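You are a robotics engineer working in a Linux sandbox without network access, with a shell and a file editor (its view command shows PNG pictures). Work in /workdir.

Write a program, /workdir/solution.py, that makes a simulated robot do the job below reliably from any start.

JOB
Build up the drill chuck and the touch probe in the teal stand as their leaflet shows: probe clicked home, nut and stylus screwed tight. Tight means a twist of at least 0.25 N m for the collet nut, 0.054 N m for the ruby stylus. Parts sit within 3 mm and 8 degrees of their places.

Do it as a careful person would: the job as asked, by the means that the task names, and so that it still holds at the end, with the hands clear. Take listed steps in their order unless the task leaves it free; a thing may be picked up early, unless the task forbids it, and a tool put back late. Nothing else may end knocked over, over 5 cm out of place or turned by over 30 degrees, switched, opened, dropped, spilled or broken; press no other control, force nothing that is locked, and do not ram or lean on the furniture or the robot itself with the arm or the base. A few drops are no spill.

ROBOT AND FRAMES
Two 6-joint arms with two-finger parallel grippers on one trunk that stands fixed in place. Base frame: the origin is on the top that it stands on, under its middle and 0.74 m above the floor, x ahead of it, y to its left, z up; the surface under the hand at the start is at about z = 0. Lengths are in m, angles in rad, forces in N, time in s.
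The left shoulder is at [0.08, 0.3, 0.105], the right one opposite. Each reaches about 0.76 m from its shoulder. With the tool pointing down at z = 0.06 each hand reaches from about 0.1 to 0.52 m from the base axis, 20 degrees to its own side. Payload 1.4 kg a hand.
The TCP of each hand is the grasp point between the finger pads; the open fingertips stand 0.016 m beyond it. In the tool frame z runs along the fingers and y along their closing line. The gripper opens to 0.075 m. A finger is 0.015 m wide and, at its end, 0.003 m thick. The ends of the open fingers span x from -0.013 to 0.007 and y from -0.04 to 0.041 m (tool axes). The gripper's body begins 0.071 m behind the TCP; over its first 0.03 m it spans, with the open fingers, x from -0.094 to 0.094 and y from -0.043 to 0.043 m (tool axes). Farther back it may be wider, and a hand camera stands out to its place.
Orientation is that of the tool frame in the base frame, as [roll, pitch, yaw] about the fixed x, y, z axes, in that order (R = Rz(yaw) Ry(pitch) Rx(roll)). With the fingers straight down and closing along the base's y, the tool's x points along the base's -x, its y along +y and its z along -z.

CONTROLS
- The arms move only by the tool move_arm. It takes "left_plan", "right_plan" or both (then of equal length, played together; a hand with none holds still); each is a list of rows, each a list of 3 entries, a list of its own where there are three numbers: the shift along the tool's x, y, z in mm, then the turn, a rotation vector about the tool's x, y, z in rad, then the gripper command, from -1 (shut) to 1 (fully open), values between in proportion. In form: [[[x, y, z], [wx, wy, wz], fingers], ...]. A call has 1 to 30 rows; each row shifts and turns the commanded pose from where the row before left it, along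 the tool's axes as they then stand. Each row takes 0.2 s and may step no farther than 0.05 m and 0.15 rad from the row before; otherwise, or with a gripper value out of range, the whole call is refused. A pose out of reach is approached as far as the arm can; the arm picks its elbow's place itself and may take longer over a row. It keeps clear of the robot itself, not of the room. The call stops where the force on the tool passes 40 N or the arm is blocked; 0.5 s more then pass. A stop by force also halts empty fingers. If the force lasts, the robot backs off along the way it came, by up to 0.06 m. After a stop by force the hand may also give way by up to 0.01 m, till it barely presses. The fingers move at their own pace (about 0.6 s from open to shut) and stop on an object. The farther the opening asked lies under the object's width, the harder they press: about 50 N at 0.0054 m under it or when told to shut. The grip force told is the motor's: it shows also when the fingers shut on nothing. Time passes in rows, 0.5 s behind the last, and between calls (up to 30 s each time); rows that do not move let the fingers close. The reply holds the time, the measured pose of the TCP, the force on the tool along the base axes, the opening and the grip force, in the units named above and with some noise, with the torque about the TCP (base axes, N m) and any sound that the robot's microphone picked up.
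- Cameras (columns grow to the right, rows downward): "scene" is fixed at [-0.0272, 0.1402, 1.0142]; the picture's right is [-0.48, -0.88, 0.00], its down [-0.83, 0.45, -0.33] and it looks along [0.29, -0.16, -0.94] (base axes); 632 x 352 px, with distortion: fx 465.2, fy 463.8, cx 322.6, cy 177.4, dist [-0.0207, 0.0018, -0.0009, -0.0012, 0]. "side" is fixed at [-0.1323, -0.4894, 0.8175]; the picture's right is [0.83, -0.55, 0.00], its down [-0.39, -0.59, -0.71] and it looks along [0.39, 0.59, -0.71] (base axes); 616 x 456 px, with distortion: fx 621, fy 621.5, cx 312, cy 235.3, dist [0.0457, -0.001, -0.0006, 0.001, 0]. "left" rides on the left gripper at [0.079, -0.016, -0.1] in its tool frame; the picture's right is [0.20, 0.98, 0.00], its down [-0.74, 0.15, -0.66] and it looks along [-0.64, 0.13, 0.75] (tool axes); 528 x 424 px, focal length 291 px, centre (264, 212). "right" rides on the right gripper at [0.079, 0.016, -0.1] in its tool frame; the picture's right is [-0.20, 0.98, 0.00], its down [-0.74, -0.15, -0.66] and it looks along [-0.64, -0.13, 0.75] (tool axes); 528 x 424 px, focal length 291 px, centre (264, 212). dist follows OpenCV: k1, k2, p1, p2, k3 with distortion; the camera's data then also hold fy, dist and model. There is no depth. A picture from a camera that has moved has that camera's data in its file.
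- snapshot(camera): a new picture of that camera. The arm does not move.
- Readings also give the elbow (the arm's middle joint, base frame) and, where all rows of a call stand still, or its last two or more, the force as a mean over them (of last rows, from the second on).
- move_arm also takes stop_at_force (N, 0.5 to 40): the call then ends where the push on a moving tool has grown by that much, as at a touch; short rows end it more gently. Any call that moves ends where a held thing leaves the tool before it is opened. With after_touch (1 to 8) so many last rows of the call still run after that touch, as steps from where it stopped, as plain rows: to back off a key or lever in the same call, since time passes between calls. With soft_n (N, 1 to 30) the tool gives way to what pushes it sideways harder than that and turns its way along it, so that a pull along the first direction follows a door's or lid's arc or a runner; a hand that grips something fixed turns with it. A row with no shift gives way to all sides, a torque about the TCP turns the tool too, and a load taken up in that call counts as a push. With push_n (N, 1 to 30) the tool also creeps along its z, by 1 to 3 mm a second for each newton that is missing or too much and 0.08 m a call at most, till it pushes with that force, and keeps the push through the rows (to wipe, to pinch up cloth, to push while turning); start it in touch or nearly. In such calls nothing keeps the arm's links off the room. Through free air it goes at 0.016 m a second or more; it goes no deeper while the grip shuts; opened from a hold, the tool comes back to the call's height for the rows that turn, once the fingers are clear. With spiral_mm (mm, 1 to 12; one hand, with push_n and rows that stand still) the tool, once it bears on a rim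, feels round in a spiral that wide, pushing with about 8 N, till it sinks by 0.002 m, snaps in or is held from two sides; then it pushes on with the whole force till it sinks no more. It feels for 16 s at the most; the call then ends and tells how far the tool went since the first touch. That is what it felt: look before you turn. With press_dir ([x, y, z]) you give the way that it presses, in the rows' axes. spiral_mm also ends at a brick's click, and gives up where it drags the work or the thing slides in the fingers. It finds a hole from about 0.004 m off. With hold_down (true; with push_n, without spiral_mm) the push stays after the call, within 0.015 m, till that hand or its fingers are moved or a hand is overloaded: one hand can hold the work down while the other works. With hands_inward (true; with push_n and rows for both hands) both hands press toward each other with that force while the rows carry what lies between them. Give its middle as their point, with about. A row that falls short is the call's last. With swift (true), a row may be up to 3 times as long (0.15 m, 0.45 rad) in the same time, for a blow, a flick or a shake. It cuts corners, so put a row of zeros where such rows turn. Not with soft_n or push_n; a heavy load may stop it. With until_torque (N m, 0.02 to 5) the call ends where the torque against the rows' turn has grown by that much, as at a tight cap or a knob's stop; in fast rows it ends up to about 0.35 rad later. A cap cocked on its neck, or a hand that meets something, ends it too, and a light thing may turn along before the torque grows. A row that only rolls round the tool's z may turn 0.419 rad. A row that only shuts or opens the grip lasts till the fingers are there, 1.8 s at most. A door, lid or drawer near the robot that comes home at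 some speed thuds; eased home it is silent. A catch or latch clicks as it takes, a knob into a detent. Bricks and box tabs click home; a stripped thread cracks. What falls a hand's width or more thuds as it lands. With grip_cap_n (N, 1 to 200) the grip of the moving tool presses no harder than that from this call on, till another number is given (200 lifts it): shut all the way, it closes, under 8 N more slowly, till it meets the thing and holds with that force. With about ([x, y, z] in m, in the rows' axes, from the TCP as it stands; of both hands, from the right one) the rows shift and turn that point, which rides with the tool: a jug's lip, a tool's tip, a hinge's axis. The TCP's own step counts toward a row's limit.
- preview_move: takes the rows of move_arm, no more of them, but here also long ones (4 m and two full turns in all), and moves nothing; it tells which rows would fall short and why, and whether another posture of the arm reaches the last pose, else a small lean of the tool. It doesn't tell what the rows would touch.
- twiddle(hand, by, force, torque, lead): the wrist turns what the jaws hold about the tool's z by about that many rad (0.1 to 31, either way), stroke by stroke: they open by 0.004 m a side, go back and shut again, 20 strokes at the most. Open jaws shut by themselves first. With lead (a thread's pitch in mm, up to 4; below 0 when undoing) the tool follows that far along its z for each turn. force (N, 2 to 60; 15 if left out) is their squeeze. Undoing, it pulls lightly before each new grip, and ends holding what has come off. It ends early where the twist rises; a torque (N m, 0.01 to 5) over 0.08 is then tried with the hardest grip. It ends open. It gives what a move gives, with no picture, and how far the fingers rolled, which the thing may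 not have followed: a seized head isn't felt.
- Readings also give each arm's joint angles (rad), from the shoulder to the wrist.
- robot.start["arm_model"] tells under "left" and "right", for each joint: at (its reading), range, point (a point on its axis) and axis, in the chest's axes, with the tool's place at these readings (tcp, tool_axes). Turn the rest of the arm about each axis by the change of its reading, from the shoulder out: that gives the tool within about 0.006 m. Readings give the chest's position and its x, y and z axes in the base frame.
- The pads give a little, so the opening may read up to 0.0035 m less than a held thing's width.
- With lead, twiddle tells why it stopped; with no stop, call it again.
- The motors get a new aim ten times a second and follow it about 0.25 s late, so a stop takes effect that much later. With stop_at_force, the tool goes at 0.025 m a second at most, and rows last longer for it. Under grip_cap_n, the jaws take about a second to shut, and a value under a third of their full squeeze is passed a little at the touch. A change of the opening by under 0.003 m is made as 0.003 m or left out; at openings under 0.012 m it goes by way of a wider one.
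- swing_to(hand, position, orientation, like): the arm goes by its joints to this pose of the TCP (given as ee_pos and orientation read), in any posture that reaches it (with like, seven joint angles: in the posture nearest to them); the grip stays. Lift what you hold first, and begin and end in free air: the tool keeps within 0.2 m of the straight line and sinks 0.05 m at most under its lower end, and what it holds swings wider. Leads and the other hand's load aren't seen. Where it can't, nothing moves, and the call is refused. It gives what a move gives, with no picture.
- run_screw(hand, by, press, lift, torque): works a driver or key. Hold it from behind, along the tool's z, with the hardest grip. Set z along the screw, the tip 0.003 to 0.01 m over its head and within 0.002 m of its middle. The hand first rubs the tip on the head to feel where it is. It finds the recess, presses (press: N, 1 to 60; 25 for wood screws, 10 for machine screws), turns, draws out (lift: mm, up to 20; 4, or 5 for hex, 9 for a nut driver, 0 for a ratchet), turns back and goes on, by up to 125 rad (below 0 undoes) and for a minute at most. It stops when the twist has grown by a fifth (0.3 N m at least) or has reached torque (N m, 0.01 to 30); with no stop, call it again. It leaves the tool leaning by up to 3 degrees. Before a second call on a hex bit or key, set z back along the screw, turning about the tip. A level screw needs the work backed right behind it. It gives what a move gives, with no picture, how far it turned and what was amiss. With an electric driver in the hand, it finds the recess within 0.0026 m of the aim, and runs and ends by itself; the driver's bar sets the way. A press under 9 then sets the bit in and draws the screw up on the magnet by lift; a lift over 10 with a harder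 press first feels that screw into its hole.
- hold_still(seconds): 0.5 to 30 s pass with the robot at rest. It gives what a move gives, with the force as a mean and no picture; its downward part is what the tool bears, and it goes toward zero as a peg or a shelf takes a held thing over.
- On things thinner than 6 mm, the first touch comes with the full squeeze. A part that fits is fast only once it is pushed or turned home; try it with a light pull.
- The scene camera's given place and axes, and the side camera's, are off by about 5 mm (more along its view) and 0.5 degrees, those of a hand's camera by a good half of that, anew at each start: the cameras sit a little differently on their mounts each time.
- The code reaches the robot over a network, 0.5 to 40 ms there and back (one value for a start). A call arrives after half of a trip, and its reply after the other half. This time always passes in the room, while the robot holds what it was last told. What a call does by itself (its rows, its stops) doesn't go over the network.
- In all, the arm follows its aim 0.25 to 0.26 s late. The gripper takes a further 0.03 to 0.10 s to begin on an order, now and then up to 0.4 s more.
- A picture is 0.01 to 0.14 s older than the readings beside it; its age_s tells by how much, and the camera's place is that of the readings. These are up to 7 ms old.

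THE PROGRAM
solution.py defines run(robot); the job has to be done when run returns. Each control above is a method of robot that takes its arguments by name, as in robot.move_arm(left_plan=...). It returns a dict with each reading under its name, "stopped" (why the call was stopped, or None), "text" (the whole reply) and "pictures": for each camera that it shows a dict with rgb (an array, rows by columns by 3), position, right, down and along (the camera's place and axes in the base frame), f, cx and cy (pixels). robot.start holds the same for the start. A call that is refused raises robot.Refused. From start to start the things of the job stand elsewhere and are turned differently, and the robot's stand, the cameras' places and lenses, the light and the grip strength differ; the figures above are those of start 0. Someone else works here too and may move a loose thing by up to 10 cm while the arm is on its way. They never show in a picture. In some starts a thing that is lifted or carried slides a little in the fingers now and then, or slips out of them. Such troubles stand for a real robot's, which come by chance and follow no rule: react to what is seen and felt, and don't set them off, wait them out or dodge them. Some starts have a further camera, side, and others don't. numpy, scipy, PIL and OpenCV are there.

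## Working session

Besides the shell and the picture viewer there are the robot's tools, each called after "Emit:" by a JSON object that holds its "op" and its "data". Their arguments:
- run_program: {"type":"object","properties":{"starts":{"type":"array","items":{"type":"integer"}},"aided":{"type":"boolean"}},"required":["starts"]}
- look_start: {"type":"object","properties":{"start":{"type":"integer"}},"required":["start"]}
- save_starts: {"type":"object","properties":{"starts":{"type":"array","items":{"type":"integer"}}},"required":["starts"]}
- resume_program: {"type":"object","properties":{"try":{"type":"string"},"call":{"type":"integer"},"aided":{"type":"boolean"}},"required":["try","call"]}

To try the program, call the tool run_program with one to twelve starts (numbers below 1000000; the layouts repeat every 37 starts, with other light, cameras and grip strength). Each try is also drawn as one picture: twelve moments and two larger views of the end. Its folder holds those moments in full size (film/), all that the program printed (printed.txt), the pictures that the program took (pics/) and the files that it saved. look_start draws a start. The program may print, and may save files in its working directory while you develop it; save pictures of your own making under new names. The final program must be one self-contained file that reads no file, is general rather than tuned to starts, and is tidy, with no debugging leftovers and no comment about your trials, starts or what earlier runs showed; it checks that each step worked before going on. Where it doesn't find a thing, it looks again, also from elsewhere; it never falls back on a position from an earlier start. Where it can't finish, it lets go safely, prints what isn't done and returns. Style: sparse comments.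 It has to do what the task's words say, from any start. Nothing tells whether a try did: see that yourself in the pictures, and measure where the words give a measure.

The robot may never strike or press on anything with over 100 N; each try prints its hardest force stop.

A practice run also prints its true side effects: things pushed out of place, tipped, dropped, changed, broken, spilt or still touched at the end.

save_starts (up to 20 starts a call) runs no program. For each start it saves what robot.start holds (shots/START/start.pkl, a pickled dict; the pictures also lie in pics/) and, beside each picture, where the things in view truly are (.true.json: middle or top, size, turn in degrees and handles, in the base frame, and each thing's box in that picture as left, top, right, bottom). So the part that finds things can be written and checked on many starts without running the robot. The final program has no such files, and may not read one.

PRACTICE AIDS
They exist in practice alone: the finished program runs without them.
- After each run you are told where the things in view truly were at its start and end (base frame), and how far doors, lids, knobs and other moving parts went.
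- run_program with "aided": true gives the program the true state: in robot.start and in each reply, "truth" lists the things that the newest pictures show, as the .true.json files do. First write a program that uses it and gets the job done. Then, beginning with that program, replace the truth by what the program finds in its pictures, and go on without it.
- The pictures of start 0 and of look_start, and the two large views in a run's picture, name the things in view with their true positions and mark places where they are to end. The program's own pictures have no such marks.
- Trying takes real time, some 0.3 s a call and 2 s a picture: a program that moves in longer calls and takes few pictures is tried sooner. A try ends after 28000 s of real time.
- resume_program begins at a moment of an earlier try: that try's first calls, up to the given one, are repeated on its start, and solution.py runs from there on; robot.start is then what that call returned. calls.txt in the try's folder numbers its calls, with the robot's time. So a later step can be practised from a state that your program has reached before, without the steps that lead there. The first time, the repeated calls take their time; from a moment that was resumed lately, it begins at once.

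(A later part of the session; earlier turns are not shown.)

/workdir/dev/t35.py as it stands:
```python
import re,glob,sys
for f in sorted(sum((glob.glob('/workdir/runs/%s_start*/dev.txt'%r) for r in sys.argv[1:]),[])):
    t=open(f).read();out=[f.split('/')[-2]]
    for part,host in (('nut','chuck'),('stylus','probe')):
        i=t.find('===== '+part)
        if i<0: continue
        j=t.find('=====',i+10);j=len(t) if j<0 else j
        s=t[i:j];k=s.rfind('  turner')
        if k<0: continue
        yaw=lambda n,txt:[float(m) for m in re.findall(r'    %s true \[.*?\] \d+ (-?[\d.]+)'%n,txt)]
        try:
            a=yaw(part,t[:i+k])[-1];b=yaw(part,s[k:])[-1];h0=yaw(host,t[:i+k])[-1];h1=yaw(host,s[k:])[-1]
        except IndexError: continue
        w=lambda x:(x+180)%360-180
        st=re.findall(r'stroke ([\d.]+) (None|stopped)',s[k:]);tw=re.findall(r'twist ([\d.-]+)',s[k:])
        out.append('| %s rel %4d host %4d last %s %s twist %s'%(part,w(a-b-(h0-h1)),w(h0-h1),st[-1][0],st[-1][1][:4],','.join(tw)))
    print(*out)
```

Emit:
{"op": "run_program", "data": {"starts": [120,127,128,129,130,131,133,134], "aided": true}}

```text
start 120: the program ran to its end; ended at 1605 s after 1085 calls; force stops 0; side effects: none; picture: runs/044_start120/film.png
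truly, at the start (base frame, m): collet chuck middle [0.359, -0.082, 0.022], turned 121.0 degrees; gold collet middle [0.121, -0.082, 0.016], turned 37.0 degrees; twist drill middle [0.199, -0.24, 0.052], turned -90.0 degrees; probe shank middle [0.15, 0.166, 0.02], turned 66.0 degrees; collet nut middle [0.262, -0.186, 0.032], turned -96.0 degrees; touch probe middle [0.304, 0.081, 0.02], turned -130.0 degrees; ruby stylus middle [0.261, -0.24, 0.047], turned -90.0 degrees; brass wedge middle [0.303, -0.319, 0.016], turned -87.0 degrees; aluminium billet middle [0.301, -0.4, 0.018], turned -2.0 degrees; sliding jaw middle [0.21, -0.338, 0.011], turned -92.0 degrees; fixed jaw middle [0.21, -0.402, 0.011], turned -92.0 degrees; leaflet middle [0.522, 0.015, 0.133], turned -90.0 degrees; leaflet middle [0.514, -0.58, 0.133], turned -90.0 degrees
truly, at the end (base frame, m): collet chuck middle [0.257, 0.017, 0.071], turned -92.0 degrees; twist drill middle [0.257, 0.017, 0.156], turned -20.0 degrees; probe shank middle [0.257, -0.077, 0.064], turned 88.0 degrees; collet nut middle [0.257, 0.017, 0.133], turned -92.0 degrees; touch probe middle [0.257, -0.077, 0.132], turned 38.0 degrees; ruby stylus middle [0.257, -0.077, 0.187], turned -138.0 degrees; fixed jaw middle [0.21, -0.402, 0.011], turned -92.0 degrees; aluminium billet middle [0.301, -0.4, 0.018], turned -2.0 degrees; sliding jaw middle [0.21, -0.338, 0.011], turned -92.0 degrees; brass wedge middle [0.303, -0.319, 0.016], turned -87.0 degrees; leaflet middle [0.514, -0.58, 0.133], turned -90.0 degrees; fixed jaw middle [0.21, -0.758, 0.011], turned 92.0 degrees; aluminium billet middle [0.301, -0.76, 0.018], turned 2.0 degrees
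Trouble with the chuck: the chuck isn't where it was.
The chuck is built in.
The shank is built in.
The collet is built in.
The drill is built in.
The nut holds a twist of 0.52 N m.
The nut is built in.
The probe clicked.
The probe is built in.
The stylus holds a twist of 0.09 N m.
The stylus is built in.

start 127: the program ran to its end; ended at 1574 s after 1078 calls; force stops 0; side effects: none; picture: runs/044_start127/film.png
truly, at the start (base frame, m): collet chuck middle [0.229, 0.485, 0.023], turned -75.0 degrees; gold collet middle [0.116, 0.153, 0.016], turned 53.0 degrees; twist drill middle [0.199, 0.16, 0.052], turned -90.0 degrees; probe shank middle [0.123, 0.509, 0.02], turned 106.0 degrees; collet nut middle [0.261, 0.218, 0.032], turned -90.0 degrees; touch probe middle [0.373, 0.298, 0.02], turned 6.0 degrees; ruby stylus middle [0.261, 0.16, 0.047], turned -90.0 degrees; aluminium billet middle [0.301, -0.36, 0.018], turned 2.0 degrees; leaflet middle [0.514, -0.18, 0.133], turned -90.0 degrees; leaflet middle [0.529, 0.415, 0.133], turned -91.0 degrees; fixed jaw middle [0.21, -0.358, 0.011], turned 92.0 degrees; sliding jaw middle [0.21, -0.422, 0.011], turned 92.0 degrees; brass wedge middle [0.303, 0.081, 0.016], turned -87.0 degrees; sliding jaw middle [0.21, 0.062, 0.011], turned -92.0 degrees; aluminium billet middle [0.301, 0.0, 0.018], turned -2.0 degrees; fixed jaw middle [0.21, -0.002, 0.011], turned -92.0 degrees
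truly, at the end (base frame, m): collet chuck middle [0.257, 0.417, 0.071], turned -92.0 degrees; twist drill middle [0.257, 0.417, 0.156], turned -63.0 degrees; probe shank middle [0.257, 0.323, 0.064], turned -92.0 degrees; collet nut middle [0.257, 0.417, 0.133], turned -96.0 degrees; touch probe middle [0.257, 0.323, 0.132], turned -17.0 degrees; ruby stylus middle [0.257, 0.323, 0.187], turned 35.0 degrees; sliding jaw middle [0.21, -0.422, 0.011], turned 92.0 degrees; fixed jaw middle [0.21, -0.358, 0.011], turned 92.0 degrees; aluminium billet middle [0.301, -0.36, 0.018], turned 2.0 degrees; sliding jaw middle [0.21, 0.062, 0.011], turned -92.0 degrees; brass wedge middle [0.303, 0.081, 0.016], turned -87.0 degrees; fixed jaw middle [0.21, -0.002, 0.011], turned -92.0 degrees; aluminium billet middle [0.301, 0.0, 0.018], turned -2.0 degrees; leaflet middle [0.514, -0.18, 0.133], turned -90.0 degrees
The chuck is built in.
Trouble with the shank: the shank isn't where it was.
The shank is built in.
The collet is built in.
The drill is built in.
The nut holds a twist of 0.54 N m.
The nut is built in.
The probe clicked.
The probe is built in.
The stylus holds a twist of 0.10 N m.
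The stylus is built in.

start 128: the program ran to its end; ended at 1646 s after 1151 calls; force stops 0; side effects: none; picture: runs/044_start128/film.png
truly, at the start (base frame, m): collet chuck middle [0.122, -0.02, 0.02], turned -122.0 degrees; gold collet middle [0.332, 0.039, 0.016], turned 78.0 degrees; twist drill middle [0.199, -0.14, 0.052], turned -90.0 degrees; probe shank middle [0.347, 0.149, 0.02], turned -46.0 degrees; collet nut middle [0.245, -0.082, 0.032], turned -82.0 degrees; touch probe middle [0.077, 0.159, 0.02], turned -19.0 degrees; ruby stylus middle [0.261, -0.14, 0.047], turned -90.0 degrees; aluminium billet middle [0.301, -0.3, 0.018], turned -2.0 degrees; brass wedge middle [0.303, -0.219, 0.016], turned -87.0 degrees; leaflet middle [0.514, -0.48, 0.133], turned -90.0 degrees; fixed jaw middle [0.21, -0.302, 0.011], turned -92.0 degrees; sliding jaw middle [0.21, -0.238, 0.011], turned -92.0 degrees; leaflet middle [0.528, 0.065, 0.133], turned -88.0 degrees; aluminium billet middle [0.301, -0.66, 0.018], turned 2.0 degrees; fixed jaw middle [0.21, -0.658, 0.011], turned 92.0 degrees
truly, at the end (base frame, m): collet chuck middle [0.257, 0.117, 0.071], turned -92.0 degrees; twist drill middle [0.257, 0.117, 0.156], turned -74.0 degrees; probe shank middle [0.257, 0.023, 0.064], turned -92.0 degrees; collet nut middle [0.257, 0.117, 0.133], turned -136.0 degrees; touch probe middle [0.257, 0.023, 0.132], turned -69.0 degrees; ruby stylus middle [0.257, 0.023, 0.187], turned 77.0 degrees; fixed jaw middle [0.21, -0.302, 0.011], turned -92.0 degrees; aluminium billet middle [0.301, -0.3, 0.018], turned -2.0 degrees; sliding jaw middle [0.21, -0.238, 0.011], turned -92.0 degrees; brass wedge middle [0.303, -0.219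, 0.016], turned -87.0 degrees; leaflet middle [0.514, -0.48, 0.133], turned -90.0 degrees; fixed jaw middle [0.21, -0.658, 0.011], turned 92.0 degrees; aluminium billet middle [0.301, -0.66, 0.018], turned 2.0 degrees; sliding jaw middle [0.21, -0.722, 0.011], turned 92.0 degrees
The chuck is built in.
Trouble with the shank: the right arm was stopped on its way: stopped in row 30 (right hand): the arm was blocked; the commanded pose is now the measured one.
The shank is built in.
The collet is built in.
The drill is built in.
The nut holds a twist of 0.52 N m.
The nut is built in.
The probe clicked.
The probe is built in.
The stylus holds a twist of 0.18 N m.
The stylus is built in.

start 129: the program ran to its end; ended at 1514 s after 1046 calls; force stops 0; side effects: none; picture: runs/044_start129/film.png
truly, at the start (base frame, m): collet chuck middle [0.248, 0.505, 0.022], turned 14.0 degrees; gold collet middle [0.379, 0.159, 0.016], turned -161.0 degrees; twist drill middle [0.199, 0.06, 0.052], turned -90.0 degrees; probe shank middle [0.372, 0.358, 0.018], turned 141.0 degrees; collet nut middle [0.25, 0.105, 0.032], turned -89.0 degrees; touch probe middle [0.355, 0.238, 0.02], turned -100.0 degrees; ruby stylus middle [0.261, 0.06, 0.047], turned -90.0 degrees; leaflet middle [0.514, -0.28, 0.133], turned -90.0 degrees; leaflet middle [0.521, 0.284, 0.133], turned -90.0 degrees; aluminium billet middle [0.301, -0.46, 0.018], turned 2.0 degrees; aluminium billet middle [0.301, -0.1, 0.018], turned -2.0 degrees; fixed jaw middle [0.21, -0.102, 0.011], turned -92.0 degrees; brass wedge middle [0.303, -0.019, 0.016], turned -87.0 degrees; sliding jaw middle [0.21, -0.038, 0.011], turned -92.0 degrees
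truly, at the end (base frame, m): collet chuck middle [0.257, 0.317, 0.071], turned -92.0 degrees; gold collet middle [0.257, 0.317, 0.124], turned -87.0 degrees; twist drill middle [0.257, 0.317, 0.156], turned -8.0 degrees; probe shank middle [0.257, 0.223, 0.064], turned 88.0 degrees; collet nut middle [0.257, 0.317, 0.133], turned -48.0 degrees; touch probe middle [0.257, 0.223, 0.132], turned 34.0 degrees; ruby stylus middle [0.257, 0.223, 0.187], turned 178.0 degrees; leaflet middle [0.521, 0.284, 0.133], turned -90.0 degrees; leaflet middle [0.514, -0.28, 0.133], turned -90.0 degrees; fixed jaw middle [0.21, -0.102, 0.011], turned -92.0 degrees; aluminium billet middle [0.301, -0.1, 0.018], turned -2.0 degrees
The chuck is built in.
The shank is built in.
The collet is built in.
The drill is built in.
The nut holds a twist of 0.54 N m.
The nut is built in.
The probe clicked.
The probe is built in.
The stylus holds a twist of 0.12 N m.
The stylus is built in.

start 130: the program ran to its end; ended at 1564 s after 1066 calls; force stops 0; side effects: none; picture: runs/044_start130/film.png
truly, at the start (base frame, m): collet chuck middle [0.151, 0.061, 0.022], turned -13.0 degrees; gold collet middle [0.36, 0.01, 0.016], turned -163.0 degrees; twist drill middle [0.199, -0.19, 0.052], turned -90.0 degrees; probe shank middle [0.332, 0.112, 0.02], turned -37.0 degrees; collet nut middle [0.251, -0.142, 0.032], turned -99.0 degrees; touch probe middle [0.104, -0.048, 0.02], turned -56.0 degrees; ruby stylus middle [0.261, -0.19, 0.047], turned -90.0 degrees; brass wedge middle [0.303, -0.269, 0.016], turned -87.0 degrees; aluminium billet middle [0.301, -0.35, 0.018], turned -2.0 degrees; sliding jaw middle [0.21, -0.288, 0.011], turned -92.0 degrees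; fixed jaw middle [0.21, -0.352, 0.011], turned -92.0 degrees; leaflet middle [0.514, -0.53, 0.133], turned -90.0 degrees; leaflet middle [0.518, 0.027, 0.133], turned -90.0 degrees; aluminium billet middle [0.301, -0.71, 0.018], turned 2.0 degrees
truly, at the end (base frame, m): collet chuck middle [0.257, 0.067, 0.071], turned -92.0 degrees; gold collet middle [0.257, 0.067, 0.124], turned -154.0 degrees; twist drill middle [0.257, 0.067, 0.156], turned -90.0 degrees; probe shank middle [0.257, -0.027, 0.064], turned 88.0 degrees; collet nut middle [0.257, 0.067, 0.133], turned -102.0 degrees; touch probe middle [0.257, -0.027, 0.132], turned -159.0 degrees; ruby stylus middle [0.257, -0.027, 0.187], turned 126.0 degrees; fixed jaw middle [0.21, -0.352, 0.011], turned -92.0 degrees; aluminium billet middle [0.301, -0.35, 0.018], turned -2.0 degrees; sliding jaw middle [0.21, -0.288, 0.011], turned -92.0 degrees; brass wedge middle [0.303, -0.269, 0.016], turned -87.0 degrees; leaflet middle [0.514, -0.53, 0.133], turned -90.0 degrees; fixed jaw middle [0.21, -0.708, 0.011], turned 92.0 degrees; aluminium billet middle [0.301, -0.71, 0.018], turned 2.0 degrees; sliding jaw middle [0.21, -0.772, 0.011], turned 92.0 degrees
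Trouble with the chuck: the chuck isn't where it was.
The chuck is built in.
The shank is built in.
The collet is built in.
The drill is built in.
The nut holds a twist of 0.59 N m.
The nut is built in.
The probe clicked.
The probe is built in.
The stylus holds a twist of 0.10 N m.
The stylus is built in.

start 131: the program ran to its end; ended at 1777 s after 1179 calls; force stops 0; side effects: none; picture: runs/044_start131/film.png
truly, at the start (base frame, m): collet chuck middle [0.329, 0.303, 0.022], turned -171.0 degrees; gold collet middle [0.314, -0.022, 0.016], turned 59.0 degrees; twist drill middle [0.199, -0.14, 0.052], turned -90.0 degrees; probe shank middle [0.141, 0.238, 0.018], turned -19.0 degrees; collet nut middle [0.258, -0.075, 0.032], turned -92.0 degrees; touch probe middle [0.327, 0.052, 0.02], turned 143.0 degrees; ruby stylus middle [0.261, -0.14, 0.047], turned -90.0 degrees; aluminium billet middle [0.301, -0.3, 0.018], turned -2.0 degrees; brass wedge middle [0.303, -0.219, 0.016], turned -87.0 degrees; leaflet middle [0.514, -0.48, 0.133], turned -90.0 degrees; fixed jaw middle [0.21, -0.302, 0.011], turned -92.0 degrees; sliding jaw middle [0.21, -0.238, 0.011], turned -92.0 degrees; leaflet middle [0.518, 0.074, 0.133], turned -92.0 degrees; aluminium billet middle [0.301, -0.66, 0.018], turned 2.0 degrees; fixed jaw middle [0.21, -0.658, 0.011], turned 92.0 degrees
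truly, at the end (base frame, m): collet chuck middle [0.257, 0.117, 0.071], turned 88.0 degrees; gold collet middle [0.257, 0.117, 0.124], turned 148.0 degrees; twist drill middle [0.257, 0.117, 0.156], turned -78.0 degrees; probe shank middle [0.257, 0.023, 0.064], turned 88.0 degrees; collet nut middle [0.257, 0.117, 0.133], turned -139.0 degrees; touch probe middle [0.257, 0.023, 0.132], turned 101.0 degrees; ruby stylus middle [0.257, 0.023, 0.187], turned 86.0 degrees; fixed jaw middle [0.21, -0.302, 0.011], turned -92.0 degrees; aluminium billet middle [0.301, -0.3, 0.018], turned -2.0 degrees; sliding jaw middle [0.21, -0.238, 0.011], turned -92.0 degrees; brass wedge middle [0.303, -0.219, 0.016], turned -87.0 degrees; fixed jaw middle [0.21, -0.658, 0.011], turned 92.0 degrees; leaflet middle [0.514, -0.48, 0.133], turned -90.0 degrees; aluminium billet middle [0.301, -0.66, 0.018], turned 2.0 degrees; sliding jaw middle [0.21, -0.722, 0.011], turned 92.0 degrees
The chuck is built in.
The shank is built in.
Trouble with the collet: the collet slipped out of the fingers.
The collet is built in.
The drill is built in.
The nut holds a twist of 0.48 N m.
The nut is built in.
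The probe clicked.
The probe is built in.
The stylus holds a twist of 0.18 N m.
The stylus is built in.

start 133: the program ran to its end; ended at 1411 s after 932 calls; force stops 0; side effects: none; picture: runs/044_start133/film.png
truly, at the start (base frame, m): collet chuck middle [0.295, 0.31, 0.022], turned 3.0 degrees; gold collet middle [0.073, 0.077, 0.016], turned -143.0 degrees; twist drill middle [0.199, -0.14, 0.052], turned -90.0 degrees; probe shank middle [0.334, 0.025, 0.02], turned 90.0 degrees; collet nut middle [0.252, -0.095, 0.032], turned -93.0 degrees; touch probe middle [0.194, 0.08, 0.02], turned -173.0 degrees; ruby stylus middle [0.261, -0.14, 0.047], turned -90.0 degrees; aluminium billet middle [0.301, -0.3, 0.018], turned -2.0 degrees; brass wedge middle [0.303, -0.219, 0.016], turned -87.0 degrees; leaflet middle [0.508, 0.108, 0.133], turned -92.0 degrees; leaflet middle [0.514, -0.48, 0.133], turned -90.0 degrees; fixed jaw middle [0.21, -0.302, 0.011], turned -92.0 degrees; sliding jaw middle [0.21, -0.238, 0.011], turned -92.0 degrees; aluminium billet middle [0.301, -0.66, 0.018], turned 2.0 degrees; fixed jaw middle [0.21, -0.658, 0.011], turned 92.0 degrees
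truly, at the end (base frame, m): collet chuck middle [0.257, 0.117, 0.071], turned -92.0 degrees; gold collet middle [0.257, 0.117, 0.124], turned -66.0 degrees; twist drill middle [0.257, 0.117, 0.156], turned -41.0 degrees; probe shank middle [0.257, 0.023, 0.064], turned -92.0 degrees; collet nut middle [0.257, 0.117, 0.133], turned -105.0 degrees; touch probe middle [0.257, 0.023, 0.132], turned 61.0 degrees; ruby stylus middle [0.257, 0.023, 0.187], turned 89.0 degrees; fixed jaw middle [0.21, -0.302, 0.011], turned -92.0 degrees; aluminium billet middle [0.301, -0.3, 0.018], turned -2.0 degrees; sliding jaw middle [0.21, -0.238, 0.011], turned -92.0 degrees; brass wedge middle [0.303, -0.219, 0.016], turned -87.0 degrees; leaflet middle [0.514, -0.48, 0.133], turned -90.0 degrees; fixed jaw middle [0.21, -0.658, 0.011], turned 92.0 degrees; aluminium billet middle [0.301, -0.66, 0.018], turned 2.0 degrees; sliding jaw middle [0.21, -0.722, 0.011], turned 92.0 degrees
The chuck is built in.
Trouble with the shank: the shank isn't where it was.
The shank is built in.
The collet is built in.
The drill is built in.
The nut holds a twist of 0.63 N m.
The nut is built in.
The probe clicked.
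The probe is built in.
The stylus holds a twist of 0.20 N m.
The stylus is built in.

start 134: the program ran to its end; ended at 1762 s after 1158 calls; force stops 0; side effects: none; picture: runs/044_start134/film.png
truly, at the start (base frame, m): collet chuck middle [0.246, 0.376, 0.022], turned -141.0 degrees; gold collet middle [0.381, 0.016, 0.016], turned -27.0 degrees; twist drill middle [0.199, -0.09, 0.052], turned -90.0 degrees; probe shank middle [0.371, 0.234, 0.02], turned 9.0 degrees; collet nut middle [0.261, -0.028, 0.032], turned -96.0 degrees; touch probe middle [0.365, 0.119, 0.02], turned 110.0 degrees; ruby stylus middle [0.261, -0.09, 0.047], turned -90.0 degrees; aluminium billet middle [0.301, -0.25, 0.018], turned -2.0 degrees; leaflet middle [0.514, -0.43, 0.133], turned -90.0 degrees; brass wedge middle [0.303, -0.169, 0.016], turned -87.0 degrees; leaflet middle [0.524, 0.108, 0.133], turned -91.0 degrees; fixed jaw middle [0.21, -0.252, 0.011], turned -92.0 degrees; sliding jaw middle [0.21, -0.188, 0.011], turned -92.0 degrees; aluminium billet middle [0.301, -0.61, 0.018], turned 2.0 degrees; fixed jaw middle [0.21, -0.608, 0.011], turned 92.0 degrees; sliding jaw middle [0.21, -0.672, 0.011], turned 92.0 degrees
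truly, at the end (base frame, m): collet chuck middle [0.257, 0.167, 0.071], turned -92.0 degrees; gold collet middle [0.257, 0.167, 0.124], turned -2.0 degrees; twist drill middle [0.257, 0.166, 0.156], turned -40.0 degrees; probe shank middle [0.257, 0.073, 0.064], turned -92.0 degrees; collet nut middle [0.257, 0.167, 0.133], turned -157.0 degrees; touch probe middle [0.257, 0.073, 0.132], turned 62.0 degrees; ruby stylus middle [0.257, 0.073, 0.187], turned -75.0 degrees; fixed jaw middle [0.21, -0.252, 0.011], turned -92.0 degrees; aluminium billet middle [0.301, -0.25, 0.018], turned -2.0 degrees; fixed jaw middle [0.21, -0.608, 0.011], turned 92.0 degrees; aluminium billet middle [0.301, -0.61, 0.018], turned 2.0 degrees; leaflet middle [0.514, -0.43, 0.133], turned -90.0 degrees; sliding jaw middle [0.21, -0.188, 0.011], turned -92.0 degrees; sliding jaw middle [0.21, -0.672, 0.011], turned 92.0 degrees; brass wedge middle [0.303, -0.169, 0.016], turned -87.0 degrees
The chuck is built in.
Trouble with the shank: the shank slipped out of the fingers.
Trouble with the shank: the shank slipped out of the fingers.
The shank is built in.
The collet is built in.
The drill is built in.
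The nut holds a twist of 0.48 N m.
The nut is built in.
The probe clicked.
The probe is built in.
The stylus holds a twist of 0.16 N m.
The stylus is built in.
```

```bash
cd /workdir; python dev/t35.py 044; grep -E "TROUBLE|shove |rescue [a-z]|no way|held up|travel stopped|put down|END|search|STOP" runs/044_start{128,131,134}/dev.txt | cut -c1-260; grep -n -B12 -A12 "TROUBLE" runs/044_start128/dev.txt | cut -c1-260
```

```text
044_start120 | nut rel   19 host    0 last 1105.0 stop twist 0.517 | stylus rel    1 host   88 last 1374.0 None twist 0.095
044_start127 | nut rel   21 host    0 last 1100.0 stop twist 0.539 | stylus rel    0 host -135 last 1409.0 None twist 0.104
044_start128 | nut rel   19 host    4 last 1105.0 stop twist 0.516 | stylus rel    0 host -135 last 1373.0 None twist 0.183
044_start129 | nut rel   20 host    0 last 1102.0 stop twist 0.544 | stylus rel    0 host  176 last 1373.0 None twist 0.12
044_start130 | nut rel   20 host    0 last 1096.0 stop twist 0.587 | stylus rel    0 host -175 last 1373.0 None twist 0.105
044_start131 | nut rel   19 host    0 last 1098.0 stop twist 0.483 | stylus rel    0 host -158 last 1373.0 None twist 0.175
044_start133 | nut rel   21 host    0 last 1100.0 stop twist 0.631 | stylus rel    0 host -147 last 1373.0 None twist 0.195
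044_start134 | nut rel   18 host    0 last 1098.0 stop twist 0.485 | stylus rel   -1 host  139 last 1373.0 None twist 0.158
runs/044_start128/dev.txt:state before_rescue clock 121.2
runs/044_start128/dev.txt:   STOP 185 stopped in row 30 (right hand): the arm was blocked; the commanded pose is now the measured one
runs/044_start128/dev.txt:  travel stopped right stopped in row 30 (right hand): the arm was blocked; the commanded pose is now the measured one
runs/044_start128/dev.txt:TROUBLE shank 324.6 the right arm was stopped on its way: stopped in row 30 (right hand): the arm was blocked; the commanded pose is now the measured one 
runs/044_start128/dev.txt:  put down [-159.6    7.1   22.9] [ 0.91 -0.41  0.07] 17.5
runs/044_start128/dev.txt: search shank [-0.1536  0.013   0.0226]
runs/044_start128/dev.txt:   STOP 265 stopped in row 1 (right hand): the arm was blocked; the commanded pose is now the measured one
runs/044_start128/dev.txt:   STOP 266 stopped in row 4 (right hand): the arm was blocked; the commanded pose is now the measured one
runs/044_start128/dev.txt:   STOP 283 stopped in row 1 (right hand): the arm was blocked; the commanded pose is now the measured one
runs/044_start128/dev.txt:   STOP 312 stopped in row 1 (right hand): the arm was blocked; the commanded pose is now the measured one
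runs/044_start128/dev.txt:   STOP 330 stopped in row 1 (right hand): the arm was blocked; the commanded pose is now the measured one
runs/044_start128/dev.txt:   STOP 331 stopped in row 3 (right hand): the arm was blocked; the commanded pose is now the measured one
runs/044_start128/dev.txt:   STOP 342 stopped in row 1 (right hand): the arm was blocked; the commanded pose is now the measured one
runs/044_start128/dev.txt:   STOP 344 stopped in row 2 (right hand): the arm was blocked; the commanded pose is now the measured one
runs/044_start128/dev.txt:   STOP 353 stopped in row 1 (right hand): the arm was blocked; the commanded pose is now the measured one
runs/044_start128/dev.txt:   STOP 732 stopped in row 8 (left hand): the torque grew by the amount asked; the commanded pose is now the measured one
runs/044_start128/dev.txt:  put down [-31.4 300.6  20. ] [0.05 1.   0.  ] 17.2
runs/044_start128/dev.txt:END 1646.2 1151 1951
runs/044_start131/dev.txt:state before_rescue clock 109.0
runs/044_start131/dev.txt:  put down [ 70.2 305.3  23. ] [-0.82  0.57  0.02] 17.4
runs/044_start131/dev.txt: search chuck [0.0702 0.3053 0.023 ]
runs/044_start131/dev.txt:  shove False [ 0.2 -0.1 -0.5 11.7 -3.7  7.8] shank left [-138.2  109.3   54.7] [-0.15  0.12 -0.98] [0.12 0.99 0.11] [ 62.1 147.5   0. ] True
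runs/044_start131/dev.txt: search shank [-0.0609  0.3021  0.0221]
runs/044_start131/dev.txt:   STOP 395 stopped in row 7 (right hand): the held thing left the tool; the commanded pose is now the measured one
runs/044_start131/dev.txt:TROUBLE collet 645.0 the collet slipped out of the fingers 
runs/044_start131/dev.txt: search collet [ 0.0514 -0.0253  0.0791]
runs/044_start131/dev.txt:  put down [-86.7  17.6   9.5] [-0.92  0.37  0.1 ] 14.7
runs/044_start131/dev.txt:   STOP 737 stopped in row 15 (left hand): the torque grew by the amount asked; the commanded pose is now the measured one
runs/044_start131/dev.txt:  put down [-141.3 -168.3   20. ] [-0.87 -0.49  0.  ] 13.7
runs/044_start131/dev.txt:END 1777.4 1179 2115
runs/044_start134/dev.txt:state before_rescue clock 120.5
runs/044_start134/dev.txt:  put down [ 19.7 309.5  23. ] [-0.96  0.27  0.02] 17.1
runs/044_start134/dev.txt:  put down [136.2 310.5  22.9] [-0.66  0.75  0.07] 17.4
runs/044_start134/dev.txt:   STOP 260 stopped in row 22 (left hand): the held thing left the tool; the commanded pose is now the measured one
runs/044_start134/dev.txt:TROUBLE shank 414.6 the shank slipped out of the fingers 
runs/044_start134/dev.txt: search shank [0.1449 0.173  0.0917]
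runs/044_start134/dev.txt:  put down [141.7 246.4  22.9] [-0.03  1.    0.07] 17.4
runs/044_start134/dev.txt: search shank [0.1417 0.2464 0.0229]
runs/044_start134/dev.txt:   STOP 344 stopped in row 26 (left hand): the held thing left the tool; the commanded pose is now the measured one
runs/044_start134/dev.txt:TROUBLE shank 584.4 the shank slipped out of the fingers 
runs/044_start134/dev.txt: search shank [0.1276 0.1048 0.0825]
runs/044_start134/dev.txt:  put down [103.5 279.3  22.9] [-0.64  0.77  0.07] 17.4
runs/044_start134/dev.txt:   STOP 779 stopped in row 15 (left hand): the torque grew by the amount asked; the commanded pose is now the measured one
runs/044_start134/dev.txt:END 1762.0 1158 1995
81-    keys 51.0 -2.4 0.15
82-    keys 77.0 -11.0 0.06
83-  standing 1 [(np.float64(0.59), np.float64(79.9)), (np.float64(0.61), np.float64(80.2))] [ 0.1 47.6 80.2] [0.1 1.5]
84-    chuck true [ 0.  46.5 71. ] 0 -88.0 mine-true (array([ 0.1,  1.1, -0. ]), 0)
85-===== shank 284.3 162 434
86-state before_shank clock 284.3
87-  take shank right at 10.0 lean 80.0 room 3.3 True 0.74 [-0.4  0.4  0.1  9.1  9.2  2.7]
88-  at tcp [106.1  62.   25.4] miss [ 0.1  0.   0.6  0.1  2.2 -2.4] lag [ 3.4  6.2 -1.6  1.9  3.1 -4.9] [-2.1  1.1 -2.6] F [-1.3 -2.3 -0.6] open 58.0
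89-  shut tcp [105.5  62.8  25.4] miss [ 0.7 -0.7  0.7 -0.8 -3.4 -3.5] lag [ 4.1  1.9  5.3 -3.5 -2.  -3.9] [-1.9  0.6 -2.5] F [1.6 1.2 1.7] open 45.5
90-  hold shank True 0.65 [  0.7  -0.9   1.2  -3.   -4.2 -10.9]
91-   STOP 185 stopped in row 30 (right hand): the arm was blocked; the commanded pose is now the measured one
92-  travel stopped right stopped in row 30 (right hand): the arm was blocked; the commanded pose is now the measured one
93:TROUBLE shank 324.6 the right arm was stopped on its way: stopped in row 30 (right hand): the arm was blocked; the commanded pose is now the measured one 
94-  put down [-159.6    7.1   22.9] [ 0.91 -0.41  0.07] 17.5
95-  hold shank False 0.61 [-0.2  0.1  0.3  2.3  5.  -0.5]
96-     low [ 1.   3.  71.6] [ 903.  -424.7] 0.7 [-1.4 -4.6 -5.8]
97-     low [ 0.5  1.1 61.7] [ 905.5 -418.2] 2.6 [-1.1 -5.8 -5.5]
98-     low [-0.5  0.2 48.8] [ 908.6 -411.8] 1.5 [ 0.4  1.7 -2.6]
99-     low [-0.6 -2.  37.3] [ 909.1 -410.8] 1.8 [ 0.4 -0.3 -3.1]
100-     low [ 0.1  0.6 24.2] [ 908.9 -411.1] 0.5 [ 0.6  0.1 -3.8]
101-     low [ 0.3  0.7 18.2] [ 908.5 -411.9] 1.4 [ 0.4  0.8 -2.9]
102-     low [ 0.3 -0.6 13.5] [ 904.2 -421.1] 0.6 [ 2.   6.3 -3.1]
103-     low [-0.  -0.8 10.1] [ 906.  -416.9] 0 [-1.2 -0.9 -3.9]
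104-     low [0.  1.1 6.2] [ 907.8 -414.1] 0 [-0.8 -1.7 -3.9]
105-     low [0.7 0.7 6.1] [ 906.7 -416.4] 2.7 [ 0.  -0.6 -2.9]
```

```bash
cd /workdir && sed -n 85,260p runs/044_start128/dev.txt | cut -c1-230; ls runs/044_start128
```

```text
===== shank 284.3 162 434
state before_shank clock 284.3
  take shank right at 10.0 lean 80.0 room 3.3 True 0.74 [-0.4  0.4  0.1  9.1  9.2  2.7]
  at tcp [106.1  62.   25.4] miss [ 0.1  0.   0.6  0.1  2.2 -2.4] lag [ 3.4  6.2 -1.6  1.9  3.1 -4.9] [-2.1  1.1 -2.6] F [-1.3 -2.3 -0.6] open 58.0
  shut tcp [105.5  62.8  25.4] miss [ 0.7 -0.7  0.7 -0.8 -3.4 -3.5] lag [ 4.1  1.9  5.3 -3.5 -2.  -3.9] [-1.9  0.6 -2.5] F [1.6 1.2 1.7] open 45.5
  hold shank True 0.65 [  0.7  -0.9   1.2  -3.   -4.2 -10.9]
   STOP 185 stopped in row 30 (right hand): the arm was blocked; the commanded pose is now the measured one
  travel stopped right stopped in row 30 (right hand): the arm was blocked; the commanded pose is now the measured one
TROUBLE shank 324.6 the right arm was stopped on its way: stopped in row 30 (right hand): the arm was blocked; the commanded pose is now the measured one 
  put down [-159.6    7.1   22.9] [ 0.91 -0.41  0.07] 17.5
  hold shank False 0.61 [-0.2  0.1  0.3  2.3  5.  -0.5]
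     low [ 1.   3.  71.6] [ 903.  -424.7] 0.7 [-1.4 -4.6 -5.8]
     low [ 0.5  1.1 61.7] [ 905.5 -418.2] 2.6 [-1.1 -5.8 -5.5]
     low [-0.5  0.2 48.8] [ 908.6 -411.8] 1.5 [ 0.4  1.7 -2.6]
     low [-0.6 -2.  37.3] [ 909.1 -410.8] 1.8 [ 0.4 -0.3 -3.1]
     low [ 0.1  0.6 24.2] [ 908.9 -411.1] 0.5 [ 0.6  0.1 -3.8]
     low [ 0.3  0.7 18.2] [ 908.5 -411.9] 1.4 [ 0.4  0.8 -2.9]
     low [ 0.3 -0.6 13.5] [ 904.2 -421.1] 0.6 [ 2.   6.3 -3.1]
     low [-0.  -0.8 10.1] [ 906.  -416.9] 0 [-1.2 -0.9 -3.9]
     low [0.  1.1 6.2] [ 907.8 -414.1] 0 [-0.8 -1.7 -3.9]
     low [0.7 0.7 6.1] [ 906.7 -416.4] 2.7 [ 0.  -0.6 -2.9]
     low [0.8 1.2 6. ] [ 906.8 -416.3] 5.4 [ 1.  1. -1.]
     fit shank [-153.6   13.    22.6] [ 0.91 -0.41 -0.02] [  0.72   0.85   0.63 212.  ]
    shank true [-167.    18.5   23. ] 90 -114.0 mine-true (array([-1.4,  1.2, -0. ]), 91)
 search shank [-0.1536  0.013   0.0226]
  leaflet [171.9  -7.7   1.9]
  leaflet [ 165.  -552.1   -1.7]
     fit shank [-153.4   13.1   23. ] [ 0.92 -0.39 -0.02] [  0.42   0.41   0.8  481.  ]
     fit shank [-153.3   13.4   22.6] [ 0.92 -0.4  -0.  ] [  0.42   0.41   0.81 480.  ]
     fit shank [-151.6   13.3   20.8] [ 0.89 -0.44  0.09] [  0.36   0.29   0.64 474.  ]
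     fit shank [-153.3   13.3   22.7] [ 0.92 -0.4  -0.01] [  0.42   0.41   0.81 482.  ]
    shank true [-167.    18.5   23. ] 90 -114.0 mine-true (array([-1.1,  1.4, -0.4]), 90)
    probe true [-180.    88.5   20. ] 90 -19.0 mine-true (array([-0.3,  1.5, -0.8]), 91)
    nut true [ -12.  -152.5   32. ] 0 -82.0 mine-true (array([ 0.5, -0.3, -0.3]), 0)
    collet true [ 75.  -31.5  16. ] 0 78.0 mine-true (array([0.3, 0.5, 0.1]), 0)
    drill true [ -58.  -210.5   52. ] 0 -90.0 mine-true (array([ 0. , -0.6,  0.8]), 0)
    stylus true [   4.  -210.5   47. ] 0 -90.0 mine-true (array([ 0.1, -0.6,  0.3]), 0)
  take shank right at 10.0 lean 80.0 room 3.2 True 0.77 [-0.1 -0.2 -0.6  5.1 11.7  1.5]
  at tcp [-146.9    8.2   26.7] miss [ 0.2  0.8 -0.5  0.6 -1.2 -1.8] lag [-1.2  4.4 -2.8  5.1 -1.4  6.2] [ 0.5 -0.8 -1.5] F [-2.5 -4.1  0.3] open 58.3
  shut tcp [-146.9    8.8   26.6] miss [ 0.2  0.2 -0.4 -4.2 -0.1 -3.7] lag [-1.3  5.  -5.5 11.9 -1.9  4.2] [ 0.5 -1.3 -1.5] F [-1.  -1.2  0.3] open 45.2
  hold shank False 0.6 [ -0.1   0.5  -2.4 -27.2 -62.2 -21.9]
  hold shank False 0.64 [-0.1 -0.1  0.  -6.4  9.9 -0.1]
  sight 2 0.78 [-1.1 -0.  -1.1 13.8 -6.  -0.1]
    shank true [ -2.  -48.5 152. ] 0 -7.0 mine-true (array([0.1, 0.3, 0.7]), 0)
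  sight 1 0.76 [ 0.2 -0.7 -0.3 -1.9  4.4  0. ]
    shank true [  0.  -47.5 146. ] 0 -7.0 mine-true (array([-0.1, -0.1,  0.1]), 0)
  hover tcp [ -2.7 -50.4 171.4] miss [-1.5  0.5 -0.6 -1.1  1.8  5.5] lag [-0.1 -3.6 -8.  15.6  2.2 -0.5] [-0.3 -0.1  1.7] F [ 0.4  0.7 -5. ] open 45.2
   STOP 265 stopped in row 1 (right hand): the arm was blocked; the commanded pose is now the measured one
     low [-3.2 -7.1 53.1] [29.4 75.5] 0 [ 1.6  1.4 -2.8]
   STOP 266 stopped in row 4 (right hand): the arm was blocked; the commanded pose is now the measured one
     low [ 3.6  4.6 60. ] [-19.8 -41.5] 16.7 [-0.9 -0.9  0.9]
  height 146.0
  hold shank False 0.63 [  1.2   1.    1.5   9.4 -24.    0. ]
  sight 2 0.83 [-0.8 -1.1 -1.8 12.2 -6.3  0.1]
    shank true [ -1.  -45.5 155. ] 2 -6.0 mine-true (array([-0.1, -0.2,  0.5]), 2)
   STOP 283 stopped in row 1 (right hand): the arm was blocked; the commanded pose is now the measured one
  sight 1 0.81 [ 0.7  1.6  0.5  2.4 -2.3 -0. ]
    shank true [  0.  -45.5 146. ] 1 -7.0 mine-true (array([ 0.6,  0. , -0.2]), 0)
  hover tcp [ -4.6 -51.  170.7] miss [-0.5 -0.3  0.1 -4.  -2.1  4.8] lag [ -0.7  16.7   2.8  78.2  15.  -22.9] [ -3.4  -4.2 -21.7] F [ 0.2  0.3 -4. ] open 45.2
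     low [ 0.3  0.1 74.3] [ 2.6 -0.1] 2.2 [-0.7 -0.8 -4.1]
     low [ 0.4 -0.4 72.5] [ 2.7 -0.3] 3.1 [ 0.2 -0.4 -3. ]
     low [-0.1  0.8 69. ] [-1.4 -1.6] 2.4 [-0.4  1.1 -2.7]
     low [-0.1  0.7 65.7] [-1.4 -1.6] 1.9 [-0.8  1.1 -3.1]
   STOP 312 stopped in row 1 (right hand): the arm was blocked; the commanded pose is now the measured one
     low [-4.3 -6.6 41.6] [31.4 69.2] 0 [ 1.1  1.3 -2. ]
     low [ 7.1  5.8 60.7] [-52.  -74.2] 30.9 [-1.3 -3.2  3.2]
  height 146.7
  hold shank False 0.68 [ -0.2  -0.8   1.1 -31.3  22.    0. ]
  sight 2 0.7 [-0.3 -0.3 -1.6  9.4 21.6 -0.6]
    shank true [ -3.  -48.5 158. ] 1 -6.0 mine-true (array([ 0.4,  0.5, -0.5]), 3)
   STOP 330 stopped in row 1 (right hand): the arm was blocked; the commanded pose is now the measured one
   STOP 331 stopped in row 3 (right hand): the arm was blocked; the commanded pose is now the measured one
   STOP 342 stopped in row 1 (right hand): the arm was blocked; the commanded pose is now the measured one
   STOP 344 stopped in row 2 (right hand): the arm was blocked; the commanded pose is now the measured one
  sight 2 0.48 [  0.8   0.6   1.5   5.7 -18.2   1.1]
    shank true [ -4.  -55.5 125. ] 3 -6.0 mine-true (array([-0.6,  0.2, -0.7]), 4)
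   STOP 353 stopped in row 1 (right hand): the arm was blocked; the commanded pose is now the measured one
  hover tcp [ -4.9 -50.7 176. ] miss [ -0.1   0.3  -5.1 -16.   -2.2  11.1] lag [ -0.1  33.   15.1  64.2  19.1 -20.9] [ -3.4  -1.8 -29.9] F [ 0.1  2.  -1.1] open 45.2
     low [-0.3  0.9 77.1] [-2.2 -1.2] 0.3 [ 0.5  0.5 -3.6]
     low [-0.2  0.6 73.1] [-2.5  1. ] 0 [ 0.4  0.1 -3.2]
     low [ 0.9  0.6 69.4] [ 1.6 10.4] 0 [-1.   2.2 -1.6]
     low [ 0.6  0.2 66.8] [1.6 2.1] 0.2 [ 0.5  1.  -3.2]
     low [ 0.5 -0.  64.7] [ 1.  -2.6] 1.0 [-0.5 -1.3 -2.5]
     low [ 0.9  0.6 60. ] [-0.8 -6.9] 0.2 [ 0.   1.6 -1.2]
     low [-0.2  0.  52.6] [ 3.7 -0.1] 0 [-0.2  0.3 -7.8]
     low [ 1.9 -1.1 42.4] [-3.   4.7] 0 [-0.2  1.8 -3.1]
     low [-1.3  1.2 31.1] [-5.9 -1.2] 0.5 [ 1.4 -0.1 -2. ]
     low [-1.8  0.9 23.1] [ 2.3 -0.6] 0.9 [-1.9  1.  -1. ]
     low [-1.3  0.3 16.9] [6.9 2.1] 0 [-1.4 -0.3 -1.7]
     low [-1.3  0.2 12.8] [3.8 7.1] 0 [-1.9 -2.9  2. ]
     low [-1.2  1.5  9.2] [4.1 6.9] 0 [-1.4 -0.9 -2.4]
     low [-0.8  1.   7.6] [3.4 4.5] 1.2 [-2.5 -0.3 -2.2]
     low [-0.2 -0.1  6. ] [ 1.6 -2.2] 2.5 [-3.3 -2.1 -1.1]
     low [-0.1  0.3  2.7] [-0.5 -0.7] 2.1 [-3.7 -3.5  1.2]
     low [1.3 0.5 2.4] [ -4.3 -10.8] 4.6 [-2.4 -5.9  0.6]
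     low [1.5 0.7 1.7] [ -8.2 -14.1] 6.7 [-3.7 -4.9  1.9]
     low [2.5 1.  1.5] [-11.9 -23.3] 8.9 [-3.6 -3.2  2. ]
     low [2.5 1.8 1.3] [-13.6 -31.3] 11.0 [-5.9 -3.9  3.5]
  height 87.3
  standing 1 [(np.float64(0.74), np.float64(88.1)), (np.float64(0.73), np.float64(88.5))] [  0.9 -46.4  88.1] [17.1  6.2]
    shank true [  0.  -46.5  73. ] 0 -7.0 mine-true (array([ 0.7,  0. , -1.1]), 1)
  turner right lean 10.0 span 149.0
    keys 25.0 -2.8 0.06
    keys 51.0 -3.0 0.1
    keys 77.0 -3.1 0.11
    keys 102.0 -11.4 0.22
  standing 1 [(np.float64(0.84), np.float64(79.3)), (np.float64(0.83), np.float64(79.7))] [  0.3 -47.3  79.3] [-1.7 -7.7]
    shank true [  0.  -47.5  64. ] 0 -91.0 mine-true (array([ 0.4,  0.4, -0.9]), 0)
===== collet 628.2 419 805
state before_collet clock 628.2
  take collet right at 28.0 lean 35.0 room 6.0 True 0.74 [-0.2  0.6  0.4  3.4 -0.8 -0. ]
  at tcp [ 79.  -37.1  35.2] miss [-0.2 -0.7 -0.3 -1.7  2.2 -0.6] lag [ 5.4  3.4  4.9 -0.8  0.2 -3.7] [-3.1  0.3 -2.9] F [-1.2 -1.5  0.4] open 36.2
  shut tcp [ 78.3 -36.9  35.3] miss [ 0.4 -0.9 -0.4 -2.5 -0.7 -2.7] lag [ 6.6  2.8  6.2 -3.5 -2.7 -5.3] [-3.   0.5 -3. ] F [ 0.5 -0.8  0.1] open 23.2
  hold collet False 0.77 [ 0.5 -0.7 -0.1  4.6  3.3 -0. ]
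  hold collet True 0.74 [-0.1  0.2  0.2 -4.3 -2.8  0. ]
  host 0.62 [-0.1 -0.2  0.3 -0.9 -1.4  0. ]
  sight 3 0.77 [ 0.5  0.8 -0.4  1.8 -7.7  0. ]
    collet true [ -2.   48.5 158. ] 1 63.0 mine-true (array([0.3, 1. , 0.3]), 1)
  host 0.61 [-0.  -0.1  0.1 -1.6 -0.3 -0. ]
  sight 2 0.84 [-0.6  0.3  0.4 -0.5 -0.5 -0. ]
    collet true [ -2.   46.5 150. ] 1 63.0 mine-true (array([-0.6,  0.5,  0.1]), 0)
  hover tcp [  0.1  38.7 168.6] miss [ 1.   0.2 -1.8 -1.5  1.3 -3.9] lag [ 2.6 -2.9  3.6 -8.2  6.6 -5.8] [-2.   1.6  1.1] F [-2.1 -4.3 -1.9] open 22.9
     low [-0.1  1.4 22.3] [-2.6 -7.2] 2.3 [-0.2  0.8  0.4]
     low [-1.  -0.1 17.3] [4.4 2.2] 0.1 [-0.1 -1.1  0.7]
     low [-0.4  0.9 16.9] [ 3.6 -1.9] 2.5 [ 0.5 -0.4  1.2]
     low [-0.3 -0.2 12.5] [4.5 4.4] 0.9 [ 0.7  1.6 -0.1]
     low [ 0.7 -0.3  6.3] [1.8 7.9] 0 [0.7 1.5 0.5]
     low [0.3 0.3 3. ] [3.7 7.2] 0 [-2.2 -1.  -1.8]
     low [-0.2 -0.1  1.3] [4.1 6.1] 1.1 [1.3 3.  1.9]
     low [ 0.6 -0.1  1.1] [0.1 1.3] 2.9 [2.8 4.8 5.2]
     low [0.4 0.2 0.9] [-1.1 -2.2] 4.6 [0.8 1.7 4.4]
  height 111.9
  standing 2 [(np.float64(0.77), np.float64(108.3)), (np.float64(0.77), np.float64(108.3))] [ -0.4  47.3 108.3] [3.8 8.6]
    collet true [  0.   46.5 124. ] 0 62.0 mine-true (array([-0.3,  0.9,  0.3]), 1)
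===== drill 706.6 491 901
state before_drill clock 706.6
  take drill left at 68.0 lean 35.0 room 6.0 True 0.8 [ 0.4  0.2 -0.5 -0.7  0.6  0. ]
  at tcp [ -60.9 -208.3   72.2] miss [-0.   0.7  1.6  1.2  1.   3.1] lag [ 0.4 -5.4 -5.8 16.1 -1.6  2.6] [-0.6  1.7  2.9] F [ 0.2 -1.2  0.5] open 23.8
  shut tcp [ -60.4 -208.1   72.2] miss [-0.5  0.5  1.6  0.4  1.4 -4.6] lag [ 2.2 -7.  -3.1 12.4 -5.9 -5.5] [-0.2  1.8  2.9] F [ 0.  -0.3 -0.3] open 10.7
  hold drill True 0.87 [  1.6  -0.6   1.5  -6.8 -12.5   0.1]
  hold drill True 0.84 [-0.3  0.2  0.   0.2  4.5  0. ]
  host 0.75 [ 0.2  0.1  0.2 -0.2 -0.6  0. ]
  sight 3 0.86 [-1.   0.1 -0.   9.8  4.2 -0. ]
    drill true [  0.   46.5 200. ] 1 -70.0 mine-true (array([-0.3,  0.8,  0.2]), 1)
  host 0.73 [-0.   0.4  0.3 -1.2 -0.4 -0. ]
  sight 2 0.89 [ -0.1   0.1   0.9 -10.8  -5.1   0. ]
    drill true [ -1.   47.5 191. ] 0 -70.0 mine-true (array([-0. ,  0.8,  0.6]), 1)
  hover tcp [ -4.3  49.2 210. ] miss [ 0.2 -0.2 -0.3  0.5  2.1 -0.2] lag [ 6.5  5.8 -6.7  5.2 -6.4 -4.9] [0.8 0.4 0.2] F [ 0.5 -1.9  0.6] open 10.7
     low [-0.6  0.9 29.7] [7.8 0.7] 0 [-1.7  0.5 -3.4]
     low [ 0.1  0.9 28.3] [5.6 0.5] 1.4 [ 1.1 -0.5  0.4]
     low [ 0.   0.3 24.7] [7.6 0.2] 0.7 [-0.2 -1.3  1.3]
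     low [-0.1  0.7 22.2] [6.  1.4] 0.9 [-0.4 -1.1  1.5]
     low [ 0.2  0.6 17.9] [4.3 2.4] 0.3 [ 1.1 -1.6  1. ]
     low [ 0.2  0.6 12.1] [ 7.5 -0.4] 0.5 [ 2.2 -0.8  1. ]
     low [-0.   0.3  4.8] [ 9.4 -1. ] 0 [ 1.4 -2.7  2.6]
     low [0.3 0.7 2.8] [ 7.6 -0.4] 0.8 [ 1.1 -1.   1.4]
     low [0.2 0.6 0. ] [ 7.6 -0.3] 0.8 [ 0.2 -0.6  0.4]
  height 109.0
  standing 2 [(np.float64(0.75), np.float64(108.8)), (np.float64(0.75), np.float64(108.8))] [ -0.4  48.5 108.8] [-2.9 -3.7]
    drill true [  0.   47.5 156. ] 0 -69.0 mine-true (array([-0.6,  0.8,  0.8]), 0)
===== nut 797.6 561 995
state before_nut clock 797.6
  take nut left at 11.0 lean 25.0 room 1.7 True 0.77 [-0.1  0.1 -0.1 -1.2  2.9 -0. ]
  at tcp [ -17.2 -151.3   37.3] miss [-0.8 -0.7  0.7 -1.3  1.4 -1.7] lag [-0.9  1.   5.5 -6.4 -6.8 -8.1] [-1.4 -0.1 -1.9] F [-0.9  2.   0.2] open 52.8
  shut tcp [ -17.9 -150.8   37.5] miss [-0.1 -1.2  0.5 -2.2 -1.3  2.7] lag [-1.3  3.   3.5 -6.9 -3.7 -3.2] [-0.9 -0.7 -2.1] F [ 0.8 -0.1  1.4] open 41.2
  hold nut False 0.82 [ 1.9  0.3 -0.2 -4.2 -2.3  0. ]
  hold nut True 0.82 [ 0.2 -0.1 -0.1 -4.7 -2.9  0. ]
  host 0.76 [ 0.2 -0.3  0.4 -0.3  0.3 -0. ]
  sight 3 0.78 [-1.4  0.6  1.  -5.2  4.7 -0. ]
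    nut true [ -2.   49.5 227. ] 0 -113.0 mine-true (array([0.8, 0.6, 0.5]), 0)
  host 0.75 [ 0.2 -0.1  0.4 -1.8  1.  -0. ]
  sight 2 0.74 [ 0.   0.1 -0.   4.8  1.4 -0. ]
    nut true [  0.   48.5 218. ] 1 -113.0 mine-true (array([0.4, 0.5, 0.4]), 0)
  hover tcp [ -5.2  52.9 224.5] miss [-0.7 -0.9 -0.5  1.1 -1.2 -1.8] lag [-1.9  0.1  3.2 -2.4  5.3  1.6] [ 0.3  0.1 -0.8] F [ 0.1 -1.1 -0.1] open 41.2
     low [ 0.7  1.2 76.5] [ 2.1 -1.2] 0 [ 2.8 -0.6  1. ]
     low [ 0.6 -0.4 73.4] [-1.7  1.7] 0 [0.9 0.1 0.1]
001_take_chuck.jpg
002_hold_chuck.jpg
003_hold_chuck.jpg
004_sight_chuck0.jpg
005_sight_chuck1.jpg
006_sight_chuck2.jpg
007_sight_chuck0.jpg
008_sight_chuck1.jpg
009_stand_chuck0.jpg
010_stand_chuck1.jpg
011_stand_chuck0.jpg
012_take_shank.jpg
013_hold_shank.jpg
014_hold_shank.jpg
015_laid_shank.jpg
016_take_shank.jpg
017_hold_shank.jpg
018_hold_shank.jpg
019_sight_shank0.jpg
020_sight_shank1.jpg
021_sight_shank0.jpg
022_hold_shank.jpg
023_sight_shank0.jpg
024_sight_shank1.jpg
025_sight_shank0.jpg
026_hold_shank.jpg
027_sight_shank0.jpg
028_sight_shank1.jpg
029_sight_shank0.jpg
030_sight_shank1.jpg
031_stand_shank0.jpg
032_stand_shank0.jpg
033_take_collet.jpg
034_hold_collet.jpg
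035_hold_collet.jpg
036_sight_collet0.jpg
037_sight_collet1.jpg
038_sight_collet2.jpg
039_sight_collet0.jpg
040_sight_collet1.jpg
041_stand_collet0.jpg
042_stand_collet1.jpg
043_take_drill.jpg
044_hold_drill.jpg
045_hold_drill.jpg
046_sight_drill0.jpg
047_sight_drill1.jpg
048_sight_drill2.jpg
049_sight_drill0.jpg
050_sight_drill1.jpg
051_stand_drill0.jpg
052_stand_drill1.jpg
053_take_nut.jpg
054_hold_nut.jpg
055_hold_nut.jpg
056_sight_nut0.jpg
057_sight_nut1.jpg
058_sight_nut2.jpg
059_sight_nut0.jpg
060_sight_nut1.jpg
061_stand_nut0.jpg
062_stand_nut1.jpg
063_stand_nut0.jpg
064_take_probe.jpg
065_hold_probe.jpg
066_hold_probe.jpg
067_laid_probe.jpg
068_take_probe.jpg
069_hold_probe.jpg
070_hold_probe.jpg
071_sight_probe0.jpg
072_sight_probe1.jpg
073_sight_probe0.jpg
074_sight_probe0.jpg
075_sight_probe1.jpg
076_stand_probe0.jpg
077_stand_probe0.jpg
078_take_stylus.jpg
079_hold_stylus.jpg
080_hold_stylus.jpg
081_sight_stylus0.jpg
082_sight_stylus1.jpg
083_sight_stylus2.jpg
084_sight_stylus0.jpg
085_sight_stylus1.jpg
086_sight_stylus0.jpg
087_sight_stylus1.jpg
088_stand_stylus0.jpg
089_stand_stylus1.jpg
090_stand_stylus0.jpg
before_chuck.pkl
before_collet.pkl
before_drill.pkl
before_nut.pkl
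before_probe.pkl
before_rescue.pkl
before_shank.pkl
before_stylus.pkl
calls.txt
dev.txt
film
film.png
log.pkl
pics
printed.txt
solution.py
```

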